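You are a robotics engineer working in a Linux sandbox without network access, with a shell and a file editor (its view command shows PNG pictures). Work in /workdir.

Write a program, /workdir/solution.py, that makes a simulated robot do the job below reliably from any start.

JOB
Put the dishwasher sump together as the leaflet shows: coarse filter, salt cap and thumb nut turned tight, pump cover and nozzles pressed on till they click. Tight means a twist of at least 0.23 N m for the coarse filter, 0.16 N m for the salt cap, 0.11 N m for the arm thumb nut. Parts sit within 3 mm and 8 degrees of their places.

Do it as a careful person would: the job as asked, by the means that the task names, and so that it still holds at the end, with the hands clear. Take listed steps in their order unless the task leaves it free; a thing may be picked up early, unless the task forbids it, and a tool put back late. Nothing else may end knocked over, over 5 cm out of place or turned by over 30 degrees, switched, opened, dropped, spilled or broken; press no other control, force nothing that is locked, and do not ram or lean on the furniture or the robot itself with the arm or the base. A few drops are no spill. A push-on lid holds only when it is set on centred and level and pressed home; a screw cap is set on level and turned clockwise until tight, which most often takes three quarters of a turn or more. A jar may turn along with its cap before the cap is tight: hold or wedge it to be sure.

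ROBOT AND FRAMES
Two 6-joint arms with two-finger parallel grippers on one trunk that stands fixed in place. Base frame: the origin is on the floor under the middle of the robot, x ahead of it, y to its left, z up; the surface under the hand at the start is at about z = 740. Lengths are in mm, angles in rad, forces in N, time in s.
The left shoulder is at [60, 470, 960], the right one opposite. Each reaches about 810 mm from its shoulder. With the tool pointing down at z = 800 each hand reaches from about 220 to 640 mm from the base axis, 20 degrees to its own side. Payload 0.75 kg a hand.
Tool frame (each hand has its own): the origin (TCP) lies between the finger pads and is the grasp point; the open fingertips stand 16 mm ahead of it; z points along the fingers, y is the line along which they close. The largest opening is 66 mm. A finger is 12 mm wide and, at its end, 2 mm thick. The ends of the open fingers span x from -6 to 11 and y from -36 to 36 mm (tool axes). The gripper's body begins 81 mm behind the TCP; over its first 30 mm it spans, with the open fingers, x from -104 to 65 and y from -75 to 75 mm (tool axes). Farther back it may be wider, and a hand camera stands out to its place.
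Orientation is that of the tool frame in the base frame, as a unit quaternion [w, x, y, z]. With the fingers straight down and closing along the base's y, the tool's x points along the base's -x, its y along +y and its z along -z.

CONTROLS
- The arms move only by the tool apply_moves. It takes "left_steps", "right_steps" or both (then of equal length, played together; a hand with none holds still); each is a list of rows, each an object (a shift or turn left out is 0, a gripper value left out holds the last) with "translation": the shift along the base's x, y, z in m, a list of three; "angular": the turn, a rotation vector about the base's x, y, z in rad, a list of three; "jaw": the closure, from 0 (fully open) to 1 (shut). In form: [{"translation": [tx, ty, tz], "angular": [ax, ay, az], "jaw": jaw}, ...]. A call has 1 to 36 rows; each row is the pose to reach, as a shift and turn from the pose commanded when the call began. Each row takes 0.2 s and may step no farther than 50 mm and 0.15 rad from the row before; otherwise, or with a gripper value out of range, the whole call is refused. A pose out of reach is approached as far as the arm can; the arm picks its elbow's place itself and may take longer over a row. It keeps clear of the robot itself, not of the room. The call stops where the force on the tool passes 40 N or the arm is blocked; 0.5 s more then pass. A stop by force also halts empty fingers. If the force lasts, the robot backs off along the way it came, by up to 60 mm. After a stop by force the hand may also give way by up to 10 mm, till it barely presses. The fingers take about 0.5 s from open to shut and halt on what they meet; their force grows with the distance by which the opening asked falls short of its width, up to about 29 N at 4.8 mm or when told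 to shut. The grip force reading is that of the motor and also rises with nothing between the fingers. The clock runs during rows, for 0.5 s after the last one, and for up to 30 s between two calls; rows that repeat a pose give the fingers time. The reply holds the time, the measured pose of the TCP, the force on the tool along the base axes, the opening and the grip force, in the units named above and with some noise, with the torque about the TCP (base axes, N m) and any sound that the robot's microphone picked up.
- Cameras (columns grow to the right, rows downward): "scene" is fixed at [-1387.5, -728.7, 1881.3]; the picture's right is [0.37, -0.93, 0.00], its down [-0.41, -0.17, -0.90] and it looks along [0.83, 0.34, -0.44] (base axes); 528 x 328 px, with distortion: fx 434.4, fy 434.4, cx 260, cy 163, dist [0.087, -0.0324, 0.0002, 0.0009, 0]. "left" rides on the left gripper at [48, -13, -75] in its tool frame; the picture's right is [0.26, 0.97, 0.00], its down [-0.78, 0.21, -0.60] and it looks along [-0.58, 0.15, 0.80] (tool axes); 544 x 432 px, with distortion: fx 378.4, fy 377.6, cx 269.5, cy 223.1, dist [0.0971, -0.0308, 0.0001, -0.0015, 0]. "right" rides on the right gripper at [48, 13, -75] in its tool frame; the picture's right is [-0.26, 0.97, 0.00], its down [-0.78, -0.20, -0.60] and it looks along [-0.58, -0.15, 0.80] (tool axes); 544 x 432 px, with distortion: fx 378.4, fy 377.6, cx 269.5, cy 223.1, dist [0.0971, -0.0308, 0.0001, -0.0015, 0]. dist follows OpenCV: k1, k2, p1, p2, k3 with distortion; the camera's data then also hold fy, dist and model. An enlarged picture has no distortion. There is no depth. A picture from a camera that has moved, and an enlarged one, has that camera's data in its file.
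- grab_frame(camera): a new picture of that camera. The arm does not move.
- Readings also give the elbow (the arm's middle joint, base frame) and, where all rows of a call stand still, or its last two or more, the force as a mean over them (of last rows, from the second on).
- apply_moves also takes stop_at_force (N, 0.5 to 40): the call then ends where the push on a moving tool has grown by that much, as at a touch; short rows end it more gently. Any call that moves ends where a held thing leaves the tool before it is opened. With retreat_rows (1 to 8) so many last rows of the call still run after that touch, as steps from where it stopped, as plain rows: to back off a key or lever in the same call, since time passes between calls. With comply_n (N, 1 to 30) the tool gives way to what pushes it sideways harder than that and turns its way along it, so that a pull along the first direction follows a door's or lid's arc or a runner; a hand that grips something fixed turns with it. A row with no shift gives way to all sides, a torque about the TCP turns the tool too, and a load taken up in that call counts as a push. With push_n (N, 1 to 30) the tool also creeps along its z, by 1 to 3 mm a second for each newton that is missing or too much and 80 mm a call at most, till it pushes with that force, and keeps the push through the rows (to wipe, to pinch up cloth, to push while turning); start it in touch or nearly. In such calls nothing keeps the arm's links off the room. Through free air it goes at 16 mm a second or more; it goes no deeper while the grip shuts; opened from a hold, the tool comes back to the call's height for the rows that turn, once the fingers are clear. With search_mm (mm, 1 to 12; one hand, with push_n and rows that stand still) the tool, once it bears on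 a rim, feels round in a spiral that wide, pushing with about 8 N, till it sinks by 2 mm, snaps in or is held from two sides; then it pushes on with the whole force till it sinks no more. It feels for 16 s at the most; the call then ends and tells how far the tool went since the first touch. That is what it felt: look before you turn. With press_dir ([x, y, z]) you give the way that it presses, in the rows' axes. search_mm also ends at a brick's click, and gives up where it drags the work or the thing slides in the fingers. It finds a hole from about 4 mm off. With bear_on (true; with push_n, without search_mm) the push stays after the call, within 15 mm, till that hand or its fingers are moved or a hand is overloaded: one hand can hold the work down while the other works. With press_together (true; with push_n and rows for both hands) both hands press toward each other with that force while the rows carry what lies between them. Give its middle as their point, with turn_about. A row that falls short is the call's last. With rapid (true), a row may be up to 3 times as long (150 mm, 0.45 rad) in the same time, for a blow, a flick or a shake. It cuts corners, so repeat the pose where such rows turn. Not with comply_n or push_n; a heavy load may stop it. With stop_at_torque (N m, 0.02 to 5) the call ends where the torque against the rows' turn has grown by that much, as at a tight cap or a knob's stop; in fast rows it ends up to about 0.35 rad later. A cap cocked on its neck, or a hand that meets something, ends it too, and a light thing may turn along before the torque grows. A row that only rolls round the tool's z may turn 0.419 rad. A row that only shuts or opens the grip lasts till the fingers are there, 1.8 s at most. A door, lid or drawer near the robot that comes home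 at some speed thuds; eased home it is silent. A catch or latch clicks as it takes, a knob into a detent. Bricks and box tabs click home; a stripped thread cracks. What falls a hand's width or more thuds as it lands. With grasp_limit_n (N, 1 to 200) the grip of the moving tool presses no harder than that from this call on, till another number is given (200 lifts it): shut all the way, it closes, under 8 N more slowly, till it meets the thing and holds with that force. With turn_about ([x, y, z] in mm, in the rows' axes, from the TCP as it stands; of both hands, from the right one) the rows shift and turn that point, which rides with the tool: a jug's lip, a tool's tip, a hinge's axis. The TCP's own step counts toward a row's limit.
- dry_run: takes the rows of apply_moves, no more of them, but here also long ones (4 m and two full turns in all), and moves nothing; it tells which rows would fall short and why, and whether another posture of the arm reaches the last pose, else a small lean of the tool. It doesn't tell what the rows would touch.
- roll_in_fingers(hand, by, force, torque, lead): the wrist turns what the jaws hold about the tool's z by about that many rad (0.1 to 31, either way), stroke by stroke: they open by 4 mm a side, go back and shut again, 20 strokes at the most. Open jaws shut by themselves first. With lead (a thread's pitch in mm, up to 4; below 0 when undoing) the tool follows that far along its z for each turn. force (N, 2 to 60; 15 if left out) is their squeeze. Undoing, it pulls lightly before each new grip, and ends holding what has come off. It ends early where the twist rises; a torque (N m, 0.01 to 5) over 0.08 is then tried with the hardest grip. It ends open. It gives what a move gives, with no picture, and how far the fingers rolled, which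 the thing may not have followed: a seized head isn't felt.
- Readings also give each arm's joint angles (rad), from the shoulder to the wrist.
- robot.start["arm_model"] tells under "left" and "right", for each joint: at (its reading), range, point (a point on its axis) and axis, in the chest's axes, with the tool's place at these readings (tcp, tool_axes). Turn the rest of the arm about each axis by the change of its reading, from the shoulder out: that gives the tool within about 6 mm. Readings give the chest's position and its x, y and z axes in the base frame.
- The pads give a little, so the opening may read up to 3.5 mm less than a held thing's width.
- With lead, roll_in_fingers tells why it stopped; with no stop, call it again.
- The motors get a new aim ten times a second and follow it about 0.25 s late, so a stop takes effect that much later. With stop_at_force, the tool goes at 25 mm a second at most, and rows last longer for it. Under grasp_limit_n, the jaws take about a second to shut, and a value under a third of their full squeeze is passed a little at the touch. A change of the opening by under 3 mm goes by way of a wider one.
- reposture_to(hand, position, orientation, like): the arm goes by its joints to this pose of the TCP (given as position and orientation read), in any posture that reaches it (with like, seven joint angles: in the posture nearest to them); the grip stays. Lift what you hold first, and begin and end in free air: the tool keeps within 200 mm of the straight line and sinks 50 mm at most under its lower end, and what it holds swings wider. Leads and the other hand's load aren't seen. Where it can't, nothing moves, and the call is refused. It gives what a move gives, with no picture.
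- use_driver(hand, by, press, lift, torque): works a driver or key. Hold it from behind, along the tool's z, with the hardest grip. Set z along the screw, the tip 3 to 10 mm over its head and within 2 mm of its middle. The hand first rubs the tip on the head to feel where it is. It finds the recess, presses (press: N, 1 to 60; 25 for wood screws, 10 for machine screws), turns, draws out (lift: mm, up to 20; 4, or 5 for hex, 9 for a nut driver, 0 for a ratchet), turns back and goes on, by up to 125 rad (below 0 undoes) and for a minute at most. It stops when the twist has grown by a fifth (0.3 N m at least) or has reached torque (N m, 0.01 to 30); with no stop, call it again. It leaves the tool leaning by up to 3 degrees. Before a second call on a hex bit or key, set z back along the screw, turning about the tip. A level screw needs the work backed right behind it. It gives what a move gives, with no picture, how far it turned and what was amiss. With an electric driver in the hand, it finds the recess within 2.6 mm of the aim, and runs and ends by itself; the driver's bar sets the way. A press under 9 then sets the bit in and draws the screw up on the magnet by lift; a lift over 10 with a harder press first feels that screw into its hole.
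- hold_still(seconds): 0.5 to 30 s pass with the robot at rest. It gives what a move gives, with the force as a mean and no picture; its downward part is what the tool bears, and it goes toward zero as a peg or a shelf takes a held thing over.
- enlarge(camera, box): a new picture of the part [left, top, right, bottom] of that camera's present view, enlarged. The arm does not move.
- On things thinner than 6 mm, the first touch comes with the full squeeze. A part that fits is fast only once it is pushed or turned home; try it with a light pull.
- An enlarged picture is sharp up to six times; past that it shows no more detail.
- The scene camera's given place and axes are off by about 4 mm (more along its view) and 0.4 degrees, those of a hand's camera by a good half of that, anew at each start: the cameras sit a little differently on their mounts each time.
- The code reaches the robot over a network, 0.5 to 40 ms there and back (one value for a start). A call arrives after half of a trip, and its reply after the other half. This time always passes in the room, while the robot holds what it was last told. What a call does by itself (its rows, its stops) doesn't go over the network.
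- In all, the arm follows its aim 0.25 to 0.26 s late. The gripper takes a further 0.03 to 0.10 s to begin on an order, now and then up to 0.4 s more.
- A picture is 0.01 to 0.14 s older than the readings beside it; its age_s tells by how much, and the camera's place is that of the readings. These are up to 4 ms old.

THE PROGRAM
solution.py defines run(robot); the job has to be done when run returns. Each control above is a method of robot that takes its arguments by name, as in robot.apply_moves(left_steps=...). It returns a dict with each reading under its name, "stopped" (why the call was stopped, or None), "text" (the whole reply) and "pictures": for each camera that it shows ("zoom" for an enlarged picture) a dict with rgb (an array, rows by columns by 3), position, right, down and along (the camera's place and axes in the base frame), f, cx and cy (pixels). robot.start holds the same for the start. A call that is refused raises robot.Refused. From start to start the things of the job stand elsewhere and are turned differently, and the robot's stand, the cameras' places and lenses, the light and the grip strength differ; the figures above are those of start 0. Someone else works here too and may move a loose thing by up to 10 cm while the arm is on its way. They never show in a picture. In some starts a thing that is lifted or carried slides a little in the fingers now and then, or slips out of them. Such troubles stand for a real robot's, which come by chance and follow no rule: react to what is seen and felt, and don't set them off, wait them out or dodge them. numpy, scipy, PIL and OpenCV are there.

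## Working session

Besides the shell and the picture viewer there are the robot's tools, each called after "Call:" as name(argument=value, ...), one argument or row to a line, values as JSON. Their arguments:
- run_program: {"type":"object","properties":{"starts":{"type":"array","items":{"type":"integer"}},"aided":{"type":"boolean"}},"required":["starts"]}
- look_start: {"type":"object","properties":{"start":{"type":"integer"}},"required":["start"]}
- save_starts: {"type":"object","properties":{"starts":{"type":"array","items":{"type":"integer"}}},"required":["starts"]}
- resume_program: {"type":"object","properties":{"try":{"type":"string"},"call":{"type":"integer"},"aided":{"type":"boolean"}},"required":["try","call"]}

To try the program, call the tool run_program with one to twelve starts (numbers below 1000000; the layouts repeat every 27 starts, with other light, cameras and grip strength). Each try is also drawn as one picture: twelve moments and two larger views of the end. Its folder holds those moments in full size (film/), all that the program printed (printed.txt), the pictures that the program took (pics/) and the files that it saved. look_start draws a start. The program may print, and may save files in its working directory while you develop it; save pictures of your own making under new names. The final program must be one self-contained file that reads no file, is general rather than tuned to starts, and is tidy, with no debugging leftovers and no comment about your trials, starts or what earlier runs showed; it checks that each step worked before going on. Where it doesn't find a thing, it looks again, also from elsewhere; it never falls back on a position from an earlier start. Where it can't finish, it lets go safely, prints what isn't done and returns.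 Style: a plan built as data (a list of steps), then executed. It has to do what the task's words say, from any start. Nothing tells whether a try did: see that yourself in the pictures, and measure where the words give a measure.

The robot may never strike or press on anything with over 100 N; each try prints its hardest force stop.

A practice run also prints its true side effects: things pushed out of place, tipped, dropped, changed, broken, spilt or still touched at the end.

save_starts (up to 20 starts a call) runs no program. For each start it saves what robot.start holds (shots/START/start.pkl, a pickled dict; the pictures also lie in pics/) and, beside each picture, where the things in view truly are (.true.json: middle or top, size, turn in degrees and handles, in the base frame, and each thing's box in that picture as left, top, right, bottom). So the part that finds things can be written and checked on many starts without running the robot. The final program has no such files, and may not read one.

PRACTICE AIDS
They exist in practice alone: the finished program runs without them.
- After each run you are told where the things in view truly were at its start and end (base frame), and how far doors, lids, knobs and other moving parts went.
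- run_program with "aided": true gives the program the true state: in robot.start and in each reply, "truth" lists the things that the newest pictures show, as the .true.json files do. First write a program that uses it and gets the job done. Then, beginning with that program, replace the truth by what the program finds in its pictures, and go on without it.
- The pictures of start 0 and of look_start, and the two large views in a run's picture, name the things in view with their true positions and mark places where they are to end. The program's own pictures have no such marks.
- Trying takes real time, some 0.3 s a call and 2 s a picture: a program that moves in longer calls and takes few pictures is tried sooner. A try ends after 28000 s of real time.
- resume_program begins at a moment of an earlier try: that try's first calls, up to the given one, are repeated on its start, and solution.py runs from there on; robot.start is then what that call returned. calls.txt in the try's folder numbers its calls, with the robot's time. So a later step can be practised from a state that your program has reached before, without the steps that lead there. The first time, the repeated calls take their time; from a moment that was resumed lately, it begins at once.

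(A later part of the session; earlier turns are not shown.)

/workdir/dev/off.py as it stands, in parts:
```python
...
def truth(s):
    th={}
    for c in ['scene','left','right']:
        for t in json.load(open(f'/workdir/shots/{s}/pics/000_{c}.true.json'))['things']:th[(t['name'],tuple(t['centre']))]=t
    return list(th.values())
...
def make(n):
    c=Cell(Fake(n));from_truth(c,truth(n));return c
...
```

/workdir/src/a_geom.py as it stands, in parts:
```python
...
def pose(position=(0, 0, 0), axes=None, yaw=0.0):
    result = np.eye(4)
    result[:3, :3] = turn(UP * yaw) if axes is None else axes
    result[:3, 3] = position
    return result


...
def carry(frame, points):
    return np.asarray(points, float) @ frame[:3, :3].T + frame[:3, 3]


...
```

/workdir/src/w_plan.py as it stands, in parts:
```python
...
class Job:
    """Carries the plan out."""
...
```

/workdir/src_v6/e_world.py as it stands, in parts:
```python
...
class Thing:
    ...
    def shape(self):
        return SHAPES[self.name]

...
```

```bash
cd /workdir && cat src/c_arm.py src/d_parts.py; cat dev/dry.py dev/off.py; cat dev/ed.py; cat t.sh dev/t.sh 2>/dev/null
```

```text
# ---------------------------------------------------------------- the arm's geometry

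class Arm:
    """Six joints from the shoulder out, counted alike for both sides."""

    LINKS = ((0, 0, 0), (0, 0, 0), (59.55, 0, 300), (0, 0, 200), (0, 0, 100), (0, 0, 104.7))
    AXES = (2, 1, 1, 2, 1, 2)
    FINGERS = 95.0
    LOW = np.array([-2.9, -1.75, 0.48, -2.9, 0.2, -2.98])
    HIGH = np.array([2.9, 1.205, 2.9, 2.9, 2.1, 2.98])

    def __init__(self, side, start):
        self.side = side
        self.signs = np.array([-1, 1, 1, -1, 1, -1]) if side == "left" else np.ones(6)
        self.shoulder = np.round(np.add(start["chest position"], start["arm_model"][side]["point"][1]))

    def frames(self, joints):
        frame, frames = pose(self.shoulder), []
        for link, axis, angle in zip(self.LINKS, self.AXES, joints):
            frame = frame @ pose(link, turn(np.eye(3)[axis] * angle))
            frames.append(frame)
        return frames + [frame @ pose((0, 0, self.FINGERS))]

    def tool(self, joints):
        return self.frames(joints)[-1]

    def slopes(self, joints):
        """The shift of the TCP and the turn of the tool (base axes) for each joint."""
        frames = self.frames(joints)
        axes = np.array([frame[:3, axis] for frame, axis in zip(frames, self.AXES)])
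        levers = frames[-1][:3, 3] - np.array([frame[:3, 3] for frame in frames[:6]])
        return np.c_[np.cross(axes, levers), axes].T

    def solve(self, tool):
        """The joints that put the tool there, elbow up; not numbers where it is out of reach."""
        x, y, z = tool[:3, 3] - (self.LINKS[5][2] + self.FINGERS) * tool[:3, 2] - self.shoulder
        upper, lower = math.hypot(*self.LINKS[2]), self.LINKS[3][2] + self.LINKS[4][2]
        crook = math.atan2(self.LINKS[2][0], self.LINKS[2][2])
        cosine = (x * x + y * y + z * z - upper ** 2 - lower ** 2) / (2 * upper * lower)
        if abs(cosine) > 1:
            return np.full(6, np.nan)
        bend, waist = math.acos(cosine), math.atan2(y, x)
        lean = math.atan2(math.hypot(x, y), z) - math.atan2(lower * math.sin(bend), upper + lower * cosine)
        wrist = (turn((0, 0, waist)) @ turn((0, lean + bend, 0))).T @ tool[:3, :3]
        return np.array([waist, lean - crook, bend + crook, math.atan2(wrist[1, 2], wrist[0, 2]),
                         math.acos(min(1.0, max(-1.0, wrist[2, 2]))), math.atan2(wrist[2, 1], -wrist[2, 0])])

    def allows(self, joints):
        return bool((joints > self.LOW).all() and (joints < self.HIGH).all())

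    def reading(self, reply):
        """The joints of a reply, made finer by its tool position."""
        joints = np.delete(reply[self.side + "_joint angles"], 2) * self.signs
        slopes = self.slopes(joints)[:3]
        miss = reply[self.side + "_position"] - self.tool(joints)[:3, 3]
        return joints + slopes.T @ np.linalg.solve(slopes @ slopes.T + 4e4 * np.eye(3), miss)

# ---------------------------------------------------------------- the things of the job (mm, from their feet)

DECK, GREY = 46.0, (160, 160, 160)
FILTER_NECK, SALT_NECK, PUMP_WELL, SPINDLE, PIN = (-68, -8), (86, -32), (10, -44), (10, 34), (-96, 44)
INNER_PEG, OUTER_PEG, BLADE = 60.0, 106.0, 12.5


def sump_shape():
    grey, holes = GREY, [(*FILTER_NECK, 23.2), (*SALT_NECK, 19.8)]
    shape = Shape().prism(rounded(240, 150, 10.2), 41.2, DECK, grey, holes)
    shape.prism(rounded(228.6, 138.8, 2), 3.6, 41.2, np.multiply(grey, 0.75), holes)
    shape.lathe([(26, DECK), (26, 56.5), (23.2, 56.5, 1.08), (23.2, 7, 0.55), (0, 7, 0.35)], grey, FILTER_NECK)
    shape.lathe([(23.8, DECK), (23.8, 61.7), (19.8, 61.7, 1.08), (19.8, 35, 0.55), (0, 35, 0.4)], grey, SALT_NECK)
    shape.lathe([(21.5, DECK), (21.5, 55.8, 0.55), (19.3, 55.8, 0.72), (19.3, DECK + 0.1, 0.35),
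                 (2, DECK + 0.1, 0.8), (2, 61.4, 0.7), (0, 61.4, 1.3)], grey, PUMP_WELL)
    shape.lathe([(17.9, DECK), (13.4, 55, 0.88), (13.4, 84, 0.88), (6.9, 84, 1), (6.9, 116.3, 0.85), (0, 116.3, 1.05)],
                grey, SPINDLE)
    shape.lathe([(2.7, DECK), (2.7, 56.8), (0, 56.8, 1.1)], grey, PIN)
    for y in (-60, 60):
        shape.prism(rounded(76, 4.4, 0, (-68, y)), DECK, 50.2, grey)
    return shape


def rest_shape():
    wood = (205, 160, 100)
    shape = Shape().prism(rounded(34, 66), 0, 3, np.multiply(wood, 0.85))
    for x in (-14.1, 14.1):
        shape.prism(rounded(5.8, 66, 0, (x, 0)), 3, 9, wood)
    return shape


def screen_shape():
    mesh, holes = (135, 135, 130), [(0, -8, 26.8), (-28, 44, 3.9)]
    shape = Shape().prism(rounded(84, 128, 8), 0, 2.2, mesh, holes)
    for x, y, radius in holes:
        shape.lathe([(radius, 2.2), (radius, 0)], mesh, (x, y))
    return shape.prism(rounded(32, 8, 0, (10, 42)), 2.2, 20, (70, 72, 75))


def spray_arm_shape():
    grey, chamfer = (198, 196, 193), 1.8
    shape = Shape().lathe([(18.7, 0), (18.7, 11.8, 0.85), (17.9, 12.6, 0.95), (7.4, 12.6, 0.95), (7.4, 0, 0.5)], grey)
    outline = np.array([(12, 12.4), (45.1, 15.5), (116.5, 10.8), (121.5, 5.5)])
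    inset = outline - chamfer * np.array([(0, 1), (0, 1), (0.5, 1), (1, 0.5)])
    layers = ((0, inset), (chamfer, outline), (BLADE - chamfer, outline), (BLADE, inset))
    for side in (-1, 1):
        corners = [(side * x, edge * y, z) for z, layer in layers for x, y in layer for edge in (-1, 1)]
        shape.block(corners, np.multiply(grey, 0.95), shading=0)
        for peg in (INNER_PEG, OUTER_PEG):
            shape.lathe([(3.95, BLADE), (3.95, 18.2, 1), (3.15, 19, 1), (0, 19, 1)], (80, 82, 88), (side * peg, 0))
    return shape


def round_shape(colour, *profile):
    return Shape().lathe(profile, colour)


def nozzle_shape(colour, height):
    return round_shape(colour, (8, 0), (8, height - 4, 0.75), (4.5, height, 0.9), (1.55, height, 1), (0, height, 0.25))


def finger_shape(opening):
    shape = Shape()
    for side in (-1, 1):
        tip = [(x, side * (opening / 2 + y), 15.65) for x in (-1.64, 8.39) for y in (0, 1.8)]
        root = [(x, side * (opening / 2 + y), -42) for x in (-21.7, 19.95) for y in (5.5, 27.1)]
        shape.block(tip + root, (45, 45, 45))
    return shape


def knuckle_shape(opening):
    shape, profile = Shape(), ((17, -36), (26, -46), (28, -56), (22, -72), (-30, -72), (-30, -45))
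    for side in (-1, 1):
        shape.block([(x, side * (opening / 2 + y), z) for x, z in profile for y in (6, 27)], (45, 45, 45))
    return shape


SHAPES = {
    "sump": sump_shape(),
    "seal rest": rest_shape(),
    "seal": round_shape((40, 40, 38), *[(28.4 + round(2 * math.sin(k * math.pi / 4), 6),
                                         2 - round(2 * math.cos(k * math.pi / 4), 6), 1) for k in range(9)]),
    "impeller": round_shape((215, 200, 155), (17, 0), (17, 1.7, 0.8), (16.1, 2.55, 1), (6.5, 2.55, 0.8), (6.5, 25.4, 0.8),
                            (5.9, 26, 0.85), (2.85, 26, 0.85), (2.85, 1, 0.4)),
    "flat screen": screen_shape(),
    "pump cover": round_shape((228, 226, 218), (25.4, 0), (25.4, 28.9, 0.82), (24, 30.3, 0.92), (8.5, 30.3, 1),
                              (8.5, 32, 0.9), (0, 32, 1)),
    "fine filter": round_shape((225, 225, 215), (22.8, 0), (22.8, 58, 0.9), (19.8, 58, 1), (19.8, 2, 0.6), (0, 2, 0.3)),
    "salt cap": round_shape((80, 165, 80), (28.2, 0), (28.2, 17.5, 0.7), (27, 19, 0.8), (0, 19, 1)),
    "bearing ring": round_shape((200, 60, 50), (13.8, 0), (13.8, 9, 0.7), (7.4, 9, 1), (7.4, 0, 0.5)),
    "coarse filter": round_shape((40, 135, 130), (18.5, 0), (18.5, 45.3, 0.6), (25.6, 45.3, 0.6), (25.6, 51.2, 0.8),
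                                 (16, 51.2, 1), (16, 2, 0.5)).prism(rounded(44, 8), 51.2, 65, (40, 135, 130)),
    "spray arm": spray_arm_shape(),
    "thumb nut": round_shape((95, 96, 98), (14.8, 0), (14.8, 15, 0.55), (13.1, 17, 0.7), (0, 17, 1)),
    "blue nozzle": nozzle_shape((55, 100, 190), 15),
    "orange nozzle": nozzle_shape((250, 140, 50), 19),
}
exec(open('/workdir/dev/off.py').read().split('def best_pick')[0])
Fake.Refused=type('R',(Exception,),{})
def dry(n):
    out=[];t0=time.process_time()
    def trace_(tag,**k):
        if tag=='prospect':out.append(f"P{k['now']:.0f}+{k['gain']:.0f}{'' if k['shift'] is None or k['gain']<=8 else k['shift'][:2].round()}")
        if tag=='route' and (k['leg'].merit<-24 or k['leg'].spot is not None):out.append(f"{k['thing'].name[:3]}{k['leg'].merit:.0f}{'' if k['leg'].spot is None else '>'}")
        if tag=='room':out.append(f"ROOM({k['thing'].name[:3]}:{k['other'].name[:3]})")
        if tag=='TROUBLE':out.append('!!'+k['what'][-60:])
    globals()['trace']=trace_
    job=Job(Fake(n));from_truth(job.cell,truth(n));S=job.skills;table=job.eyes.table
    def take(thing,leg):S.thing=thing
    def set_down(hand,spot):S.thing.frame=inverse(table.frame)@spot
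    def drag(thing,leg,shift):thing.frame=shifted(thing.frame,shift);out.append(f'drag{leg.merit:.0f}')
    S.take,S.set_down,S.drag=take,set_down,drag
    job.draw_near();job.fetch();out.append('|')
    for step in PLAN:
        base,=job.eyes.named(step.base)
        try:thing,yaw=job.bring(step,base)
        except Exception as e:out.append('FAIL '+str(e));break
        thing.put(base,pose(step.seat,yaw=yaw),EXACT);job.fitted[step]=thing
    return f"{n} {time.process_time()-t0:.0f}s "+' '.join(out)
if __name__=='__main__':
    from multiprocessing import Pool
    with Pool(os.cpu_count()) as p:
        for l in p.imap(dry,[int(a) for a in sys.argv[1:]] or range(27),1):print(l,flush=True)
# offline route check over layouts
exec(open('/workdir/dev/lib.py').read())
_t=trace;exec(open('/workdir/dev/dbg.py').read().split('class _P')[0]);trace=_t
def truth(s):
    th={}
    for c in ['scene','left','right']:
        for t in json.load(open(f'/workdir/shots/{s}/pics/000_{c}.true.json'))['things']:th[(t['name'],tuple(t['centre']))]=t
    return list(th.values())
class Fake:
    def __init__(s,n): s.start=pickle.load(open(f'/workdir/shots/{n}/start.pkl','rb'))
    def reposture_to(s,**k): return s.start
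def make(n):
    c=Cell(Fake(n));from_truth(c,truth(n));return c
LAY=pickle.load(open('/workdir/dev/layouts.pkl','rb'));truth=lambda s:LAY[s%27]
def best_pick(c,t,grip):
    r=Router(c,t,grip);R=r.ratings(t.pose(),25,0);h=max(R,key=lambda h:R[h].max());i,j=np.unravel_index(R[h].argmax(),R[h].shape)
    if not np.isfinite(R[h].max()):return -999,h.side[0],0,-99
    tool=t.pose()@grip.tool(grip.ways[j],TILTS[i])
    return R[h].max(),h.side[0],round(np.degrees(TILTS[i])),r.room.hand_clearance(h,h.solve(tool),r.clouds[h],2.0)
def sub(path, old, new):
    s=open(path).read(); assert s.count(old)==1,(path,old[:60],s.count(old)); open(path,'w').write(s.replace(old,new))
def between(path, a, b, new):
    s=open(path).read(); i=s.index(a); j=s.index(b,i) if b else len(s); open(path,'w').write(s[:i]+new+s[j:])
#!/bin/bash
# t.sh run pattern [width]
grep -E "$2" /workdir/runs/$1/trace.txt | grep -v "head pan" | sed -E 's/ +/ /g; s/\[ /[/g; s/ \]/]/g' | cut -c1-${3:-170}
```

```bash
cd /workdir && cat > /tmp/lay.py <<'E'
exec(open('/workdir/dev/off.py').read().split('def best_pick')[0])
import collections
names=collections.Counter()
for n in range(27):
    T=truth(n)
    job=Job.__new__(Job)
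    c=make(n)
    pts=np.vstack([carry(t.pose(),t.shape.skeleton) for t in c.eyes.things])
    oth=[(t['name'][:9],int(t['centre'][0]),int(t['centre'][1])) for t in T if not any(k in t['name'] for k in ['sump','seal','impeller','screen','cover','filter','salt','ring','arm','nut','nozzle'])]
    for t in T:names[(t['name'],tuple(np.round(t.get('size',[0]))))]+=1
    print(n,'x',pts[:,0].min().round(),pts[:,0].max().round(),'y',pts[:,1].min().round(),pts[:,1].max().round(),oth)
print([k for k in names if not any(q in k[0] for q in ['sump','seal','impeller','screen','cover','filter','salt','ring','arm','nut','nozzle'])][:40])
E
python3 /tmp/lay.py 2>&1 | cut -c1-260 | head -40
```

```text
0 x 284.0 675.0 y -248.0 302.0 [('yellow ba', 400, -305), ('green bab', 485, -305)]
1 x 232.0 647.0 y -336.0 267.0 [('trap cup', 393, 267), ('outlet pi', 310, 305)]
2 x 247.0 665.0 y -297.0 264.0 []
3 x 249.0 721.0 y -217.0 361.0 [('yellow ba', 400, -255)]
4 x 242.0 620.0 y -309.0 288.0 [('trap cup', 393, 317), ('yellow ba', 400, -355), ('green bab', 485, -355)]
5 x 247.0 652.0 y -257.0 307.0 [('yellow ba', 400, -305), ('bottle te', 315, -300)]
6 x 238.0 636.0 y -145.0 365.0 [('trap cup', 393, 417), ('yellow ba', 400, -255), ('bottle te', 315, -250)]
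7 x 247.0 688.0 y -207.0 391.0 [('trap cup', 393, 417), ('yellow ba', 400, -255), ('bottle te', 315, -250)]
8 x 264.0 681.0 y -347.0 212.0 [('yellow ba', 400, -405)]
9 x 268.0 643.0 y -164.0 362.0 [('yellow ba', 400, -255), ('bottle te', 315, -250), ('green bab', 485, -255)]
10 x 256.0 647.0 y -430.0 133.0 [('trap cup', 393, 167), ('outlet pi', 310, 205), ('yellow ba', 400, -505)]
11 x 243.0 712.0 y -212.0 389.0 [('yellow ba', 400, -255)]
12 x 290.0 705.0 y -206.0 350.0 [('yellow ba', 450, -255)]
13 x 243.0 651.0 y -306.0 261.0 [('trap cup', 393, 317)]
14 x 264.0 665.0 y -349.0 219.0 [('yellow ba', 400, -405), ('green bab', 485, -405), ('trap cup', 393, 267)]
15 x 277.0 677.0 y -331.0 201.0 [('trap cup', 393, 267)]
16 x 308.0 736.0 y -407.0 179.0 [('yellow ba', 450, -455), ('trap cup', 443, 217)]
17 x 278.0 738.0 y -192.0 377.0 [('yellow ba', 400, -255)]
18 x 237.0 797.0 y -346.0 259.0 [('trap cup', 393, 267), ('outlet pi', 310, 305)]
19 x 276.0 710.0 y -159.0 423.0 [('yellow ba', 400, -205), ('bottle te', 315, -200)]
20 x 330.0 756.0 y -373.0 227.0 [('outlet pi', 410, 305)]
21 x 271.0 714.0 y -375.0 252.0 [('trap cup', 393, 267), ('outlet pi', 310, 305), ('dip tube', 395, 347), ('yellow ba', 400, -405), ('green bab', 485, -405)]
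22 x 257.0 708.0 y -361.0 243.0 []
23 x 249.0 689.0 y -265.0 312.0 [('yellow ba', 400, -305), ('green bab', 485, -305)]
24 x 260.0 663.0 y -256.0 342.0 [('yellow ba', 400, -305), ('bottle te', 315, -300)]
25 x 248.0 656.0 y -368.0 268.0 []
26 x 267.0 650.0 y -258.0 339.0 [('yellow ba', 400, -305), ('trap cup', 393, 367), ('trap body', 485, 411)]
[('yellow baby bottle', (np.float64(48.0), np.float64(48.0), np.float64(112.0))), ('green baby bottle', (np.float64(48.0), np.float64(48.0), np.float64(112.0))), ('trap cup', (np.float64(59.0), np.float64(59.0), np.float64(47.0))), ('outlet pipe', (np.float64(
```

```bash
cd /workdir && cat dev/dbg.py | head -80; ls runs | tail -15; cat dev/noz2.py
```

```text
import pickle, time as _time
_T0 = _time.time(); _PICS = []
def _draw(pic, things, scale=1.5):
    im = cv2.resize(pic.raw[:, :, ::-1], None, fx=scale, fy=scale, interpolation=cv2.INTER_CUBIC)
    for k, (sh, fr) in enumerate(things):
        o = Outline(pic, sh, fr, [t for j, t in enumerate(things) if j != k], spacing=4)
        if len(o.points):
            for u in (o.pixels() + .5) * scale - .5: cv2.circle(im, tuple(np.round(u * 8).astype(int)), 5, (0, 0, 255) if k else (255, 0, 255), -1, cv2.LINE_AA, 3)
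    return im
_LOG = []
def say(*a):
    line = ' '.join(np.array2string(x, precision=2, suppress_small=True, max_line_width=300) if isinstance(x, np.ndarray) else f'{x:.2f}' if isinstance(x, float) else str(x) for x in a)
    _LOG.append(f'[{len(_REC.log) - 1}] ' + line)
def deg(t): return np.asarray(t) * [1, 1, 1, 57.3, 57.3, 57.3]
def trace(tag, **k):
    if tag == 'sight':
        fit, hand, thing = k['fit'], k['hand'], k['thing']
        say('sight', hand.side, thing.name, k['seen'], fit.share, fit.count, 'f', int(k['picture'].focal[0]), 'sur', int(k['surprise']), deg(twist_of(thing.frame)))
        _REC.log[-1][2].setdefault('fits', []).append((thing.name, fit.frame, inverse(hand.camera.frame), hand.width))
    elif tag == 'truth':
        for t in _REC.log[-1][2].get('truth', []):
            if TRUE_NAMES.get(t['name'], t['name']) in (k['thing'].name, 'sump', 'spray arm'): say('truth', t['name'], t['centre'], t['foot_top_z'], t['yaw'], t['tilt'])
    elif 'leg' in k: l = k['leg']; say(tag, k['thing'].name, l.hand.side, 'merit', l.merit, 'tilt,way,yaw', np.degrees([l.tilt, l.way, l.yaw]), None if l.spot is None else l.spot[:2, 3])
    elif tag == 'step': keep((k['job'], k['k']), PLAN[k['k']].part)
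    elif tag == 'view': v = k['view']; _REC.log[-1][2]['survey'] = (v.hand.side, v.joints, v.width)
    elif tag == 'obstacles': say(tag, [(*np.round(m).astype(int).tolist(), int(r), int(h)) for m, r, h in k['found']])
    elif tag == 'fingers': say('fingers', k['hand'].side, k['fit'].share)
    elif tag == 'travel': say('travel', k['hand'].side, k['level'], 'miss', k['hand'].pose()[:3, 3] - k['tool'][:3, 3])
    else: say(tag, *[y for n, x in k.items() for y in (n, x.side if isinstance(x, Hand) else x.name if isinstance(x, Thing) else x)])
class Recorder:
    def __init__(s, robot):
        global _REC
        s._r, s.start, s.Refused, s.log = robot, robot.start, robot.Refused, [('start', {}, robot.start)]; _REC = s
    def __getattr__(s, name):
        if name.startswith('__'): raise AttributeError(name)
        def call(**kw):
            if len(s.log) > 1900 or _time.time() - _T0 > 5400: raise SystemError('LIMIT')
            out = getattr(s._r, name)(**kw); kept = dict(out); kept['pictures'] = {}
            for cam, p in out.get('pictures', {}).items():
                q = kept['pictures'][cam] = dict(p); data = cv2.imencode('.png', np.asarray(q.pop('rgb')))[1].tobytes()
                with open('shots.bin', 'ab') as f: q['at'] = (f.tell(), len(data)); f.write(data)
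            s.log.append((name, kw, kept))
            if 'left_width' in out:
                for line in out['text'].split('\n'):
                    if not line.startswith(('time', 'left_', 'right_', 'left joints', 'right joints', 'chest', 'head pan', 'stops so', 'stopped in', 'heard: snap')): say('TEXT', line)
            if out.get('stopped'): say('STOPPED', out['stopped'])
            return out
        return call
    def save(s):
        pickle.dump(s.log, open('log.pkl', 'wb')); open('trace.txt', 'w').write('\n'.join(_LOG) + '\n')
TRUE_NAMES = {'dishwasher sump': 'sump', 'sump seal': 'seal', 'pump impeller': 'impeller', 'arm thumb nut': 'thumb nut'}
def from_truth(cell, truth):
    for t in truth:
        name = TRUE_NAMES.get(t['name'], t['name']); c = np.array([*t['centre'][:2], t['foot_top_z'][0] - 740])
        if name in SHAPES:
            if not any(x.name == name and ('nozzle' not in name or math.dist(x.frame[:3, 3], c) < 20) for x in cell.eyes.things):
                cell.eyes.things.append(Thing(cell.world, name, cell.eyes.table, pose(c, yaw=math.radians(t['yaw'])), [4, 4, 0.05, 0.001, 0.001, 0.03]))
        else:
            g = np.mgrid[-.5:.5:60j, -.5:.5:60j, :1].reshape(3, -1).T * t['size']; p = carry(pose(c, yaw=math.radians(t['yaw'])), g)
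            np.maximum.at(cell.fixed, Room.cells(p), np.float32(t['foot_top_z'][1]))

class _P(pickle.Pickler):
    def persistent_id(s, o):
        if isinstance(o, Recorder): return 'robot'
        if isinstance(o, type) and o.__module__ == Cell.__module__: return o.__name__
class _U(pickle.Unpickler):
    def persistent_load(s, k): return _REC if k == 'robot' else globals()[k]
def keep(obj, tag=''):
    n = len(_REC.log) - 1; say('KEEP', tag)
    with open(f'state_{n}.pkl', 'wb') as f: _P(f, 2).dump(obj)
def resume(run, n):
    import glob
    return _U(open(glob.glob(f'/workdir/runs/{run}*/state_{n}.pkl')[0], 'rb')).load()
034_start133
035_start221
035_start223
035_start224
035_start225
035_start226
035_start228
035_start231
035_start232
035_start233
035_start234
035_start236
035_start241
036_start278
036_start292
import re,sys,glob,pickle,math,numpy as np
for d in sorted(glob.glob(f'/workdir/runs/{sys.argv[1]}*')):
    L=pickle.load(open(d+'/log.pkl','rb'));T=open(d+'/trace.txt').read().split('\n')
    def rel(i,name):
        tr=L[i][2].get('truth',[]);a=[t for t in tr if t['name']=='spray arm'];hand=L[i][1].get('camera')
        n=[t for t in tr if t['name']==name and t['centre'][2]>800]
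        if not a or not n:return '?'
        a=a[0];best=None
        tool=[o[hand+'_position'] for _,_,o in L[:i] if hand+'_position' in o][-1]
        t=min(n,key=lambda t:math.dist(t['centre'],tool))
        y=math.radians(a['yaw']);v=np.subtract(t['centre'],a['centre'])[:2];r=v@[math.cos(y),math.sin(y)];s=v@[-math.sin(y),math.cos(y)]*np.sign(r)
        return f"r{abs(r)-(60 if 'blue' in name else 106):+.0f} t{s:+.0f} z{t['foot_top_z'][0]-845:+.0f} nt{t['tilt']} ay{a['yaw']:.0f} at{a['tilt']}"
    pre='';name=None;yaw0=None;hand=None
    for k,l in enumerate(T):
        l=re.sub(r' +',' ',l).replace('[ ','[')
        if 'KEEP' in l:name=l.split('KEEP ')[1]
        if not name or 'nozzle' not in name or not l.startswith('['):continue
        i=int(l[1:l.index(']')])
        if 'sight' in l and name in l:
            a=[t for t in L[i][2].get('truth',[]) if t['name']=='spray arm'];yaw0=a[0]['yaw'] if a else None;hand=l.split()[2]
        if 'entered thing' in l:
            j=next((j for j in range(i+1,i+10) if j<len(L) and L[j][0]=='grab_frame'),None)
            ok='clicked True' in l or any('press clicked True' in x for x in T[k:k+9])
            if not ok and j: print(d[-3:],i,name[0],hand[0],l.split('entered ')[2][0],l.split('off [')[1].split()[2],'P' if j>i+1 else ' ','y0',yaw0,rel(j,name))
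```

```bash
cd /workdir && python3 - <<'E'
import cv2,numpy as np
ims=[cv2.imread(f'shots/{n}/pics/000_scene.png') for n in (16,20,15,10,19,25)]
ims=[cv2.resize(i[60:260,130:450],None,fx=2,fy=2,interpolation=cv2.INTER_CUBIC) for i in ims]
cv2.imwrite('m.png',np.vstack([np.hstack(ims[k:k+2]) for k in (0,2,4)]))
E
ls runs/035_start232 | head -20; grep -h "obstacles" runs/035*/trace.txt | cut -c1-330
```

```text
calls.txt
film
film.png
log.pkl
pics
printed.txt
shots.bin
solution.py
state_115.pkl
state_227.pkl
state_268.pkl
state_321.pkl
state_361.pkl
state_393.pkl
trace.txt
[104] obstacles [(314, -300, 18, 0), (314, -368, 18, 3), (314, -300, 18, 3), (316, -436, 18, 3), (316, -436, 18, 6), (316, -592, 18, 12), (316, -526, 18, 12), (516, -430, 32, 12), (316, -524, 18, 15), (410, -506, 20, 15), (410, -590, 12, 18), (410, -504, 20, 18), (410, -420, 12, 18), (578, 368, 18, 21), (580, 366, 28, 21), (580,
[100] obstacles [(316, -248, 18, 0), (316, -248, 18, 3), (318, -384, 18, 3), (318, -316, 18, 3), (522, -530, 32, 9), (320, -540, 18, 12), (320, -474, 16, 15), (414, -368, 12, 15), (518, -376, 30, 15), (414, -452, 12, 18), (414, -368, 12, 18), (416, -538, 12, 18), (574, 422, 20, 18), (518, -452, 26, 24), (520, -528, 26, 24), (518
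[99] obstacles [(326, -466, 18, 0), (328, -536, 18, 0), (326, -466, 18, 3), (326, -398, 18, 3), (328, -534, 18, 3), (326, -466, 18, 6), (528, -526, 32, 12), (526, -526, 32, 15), (526, -524, 32, 15), (422, -602, 20, 18), (422, -518, 12, 18), (524, -524, 32, 18), (584, 272, 20, 21), (732, -190, 12, 27), (398, 270, 26, 42), (584, 3
[105] obstacles [(314, -386, 18, 3), (314, -250, 18, 3), (314, -386, 18, 6), (314, -318, 18, 6), (314, -542, 16, 15), (314, -474, 18, 15), (516, -380, 32, 15), (314, -540, 16, 18), (314, -474, 18, 18), (410, -370, 12, 18), (514, -380, 32, 18), (408, -540, 12, 21), (408, -454, 20, 21), (410, -540, 12, 21), (410, -370, 12, 21), (5
[94] obstacles [(316, -574, 18, 0), (316, -504, 18, 0), (316, -572, 18, 3), (320, 582, 26, 12), (320, 580, 26, 15), (370, 518, 12, 15), (320, 578, 26, 18), (586, 162, 20, 21), (704, -324, 12, 24), (704, -322, 12, 24), (398, 164, 26, 42), (586, 242, 16, 63), (402, 244, 14, 66), (402, 244, 14, 69), (316, 202, 14, 75), (490, 174, 1
[102] obstacles [(362, -250, 18, 0), (360, -250, 18, 3), (362, -386, 18, 3), (362, -318, 18, 3), (362, -250, 18, 3), (564, -380, 32, 9), (362, -542, 18, 12), (362, -476, 18, 12), (556, -528, 26, 12), (362, -606, 18, 15), (456, -540, 12, 18), (456, -456, 12, 18), (456, -370, 12, 18), (624, 416, 20, 21), (626, 416, 28, 21), (626, 
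[94] obstacles [(318, -400, 18, 0), (320, -536, 18, 0), (320, -468, 18, 0), (320, -468, 18, 3), (522, -530, 32, 6), (520, -530, 32, 9), (520, -528, 32, 12), (416, -520, 12, 15), (582, 268, 20, 21), (582, 270, 20, 21), (394, 270, 26, 45), (580, 348, 14, 63), (396, 348, 14, 69), (486, 280, 16, 72), (488, 336, 22, 72), (312, 306, 1
[99] obstacles [(358, -590, 18, 0), (360, -522, 18, 0), (360, -520, 18, 0), (360, -520, 18, 3), (360, -454, 18, 3), (416, 568, 12, 15), (416, 568, 12, 18), (454, -574, 12, 18), (630, 212, 20, 21), (632, 212, 20, 21), (368, 616, 22, 30), (742, 308, 10, 30), (444, 216, 28, 42), (762, 308, 10, 60), (764, 308, 12, 60), (632, 292, 16
[102] obstacles [(312, -386, 18, 3), (312, -250, 18, 3), (312, -386, 18, 6), (312, -318, 18, 6), (312, -542, 18, 12), (510, -530, 28, 12), (312, -542, 18, 15), (312, -540, 18, 15), (312, -474, 18, 15), (312, -540, 18, 18), (312, -474, 18, 18), (408, -540, 12, 18), (408, -456, 12, 18), (408, -370, 12, 18), (406, -454, 12, 21), (4
[110] obstacles [(318, -470, 18, 0), (318, -538, 18, 3), (318, -470, 18, 3), (318, -402, 18, 3), (516, -530, 26, 9), (520, -534, 32, 12), (518, -532, 32, 15), (414, -608, 12, 18), (414, -522, 12, 18), (582, 264, 20, 21), (582, 266, 18, 21), (584, 264, 20, 21), (584, 266, 18, 21), (396, 266, 26, 42), (584, 346, 14, 60), (398, 346
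[95] obstacles [(416, -538, 18, 0), (416, -470, 18, 0), (416, -468, 18, 0), (416, -536, 18, 3), (416, -468, 18, 3), (416, -402, 18, 3), (498, 266, 32, 12), (512, -522, 20, 15), (510, -522, 12, 18), (684, 264, 20, 21), (794, 362, 12, 27), (496, 266, 26, 42), (684, 346, 14, 60), (500, 346, 14, 66), (588, 276, 16, 72), (590, 334, 2
[102] obstacles [(318, -486, 18, 0), (318, -484, 18, 0), (318, -348, 18, 0), (318, -484, 18, 3), (318, -416, 18, 3), (318, -348, 18, 3), (520, -480, 32, 9), (318, -574, 18, 12), (518, -480, 32, 12), (518, -478, 32, 12), (412, -468, 20, 18), (414, -554, 12, 18), (580, 320, 20, 21), (394, 320, 28, 42), (580, 400, 14, 63), (396, 39
```

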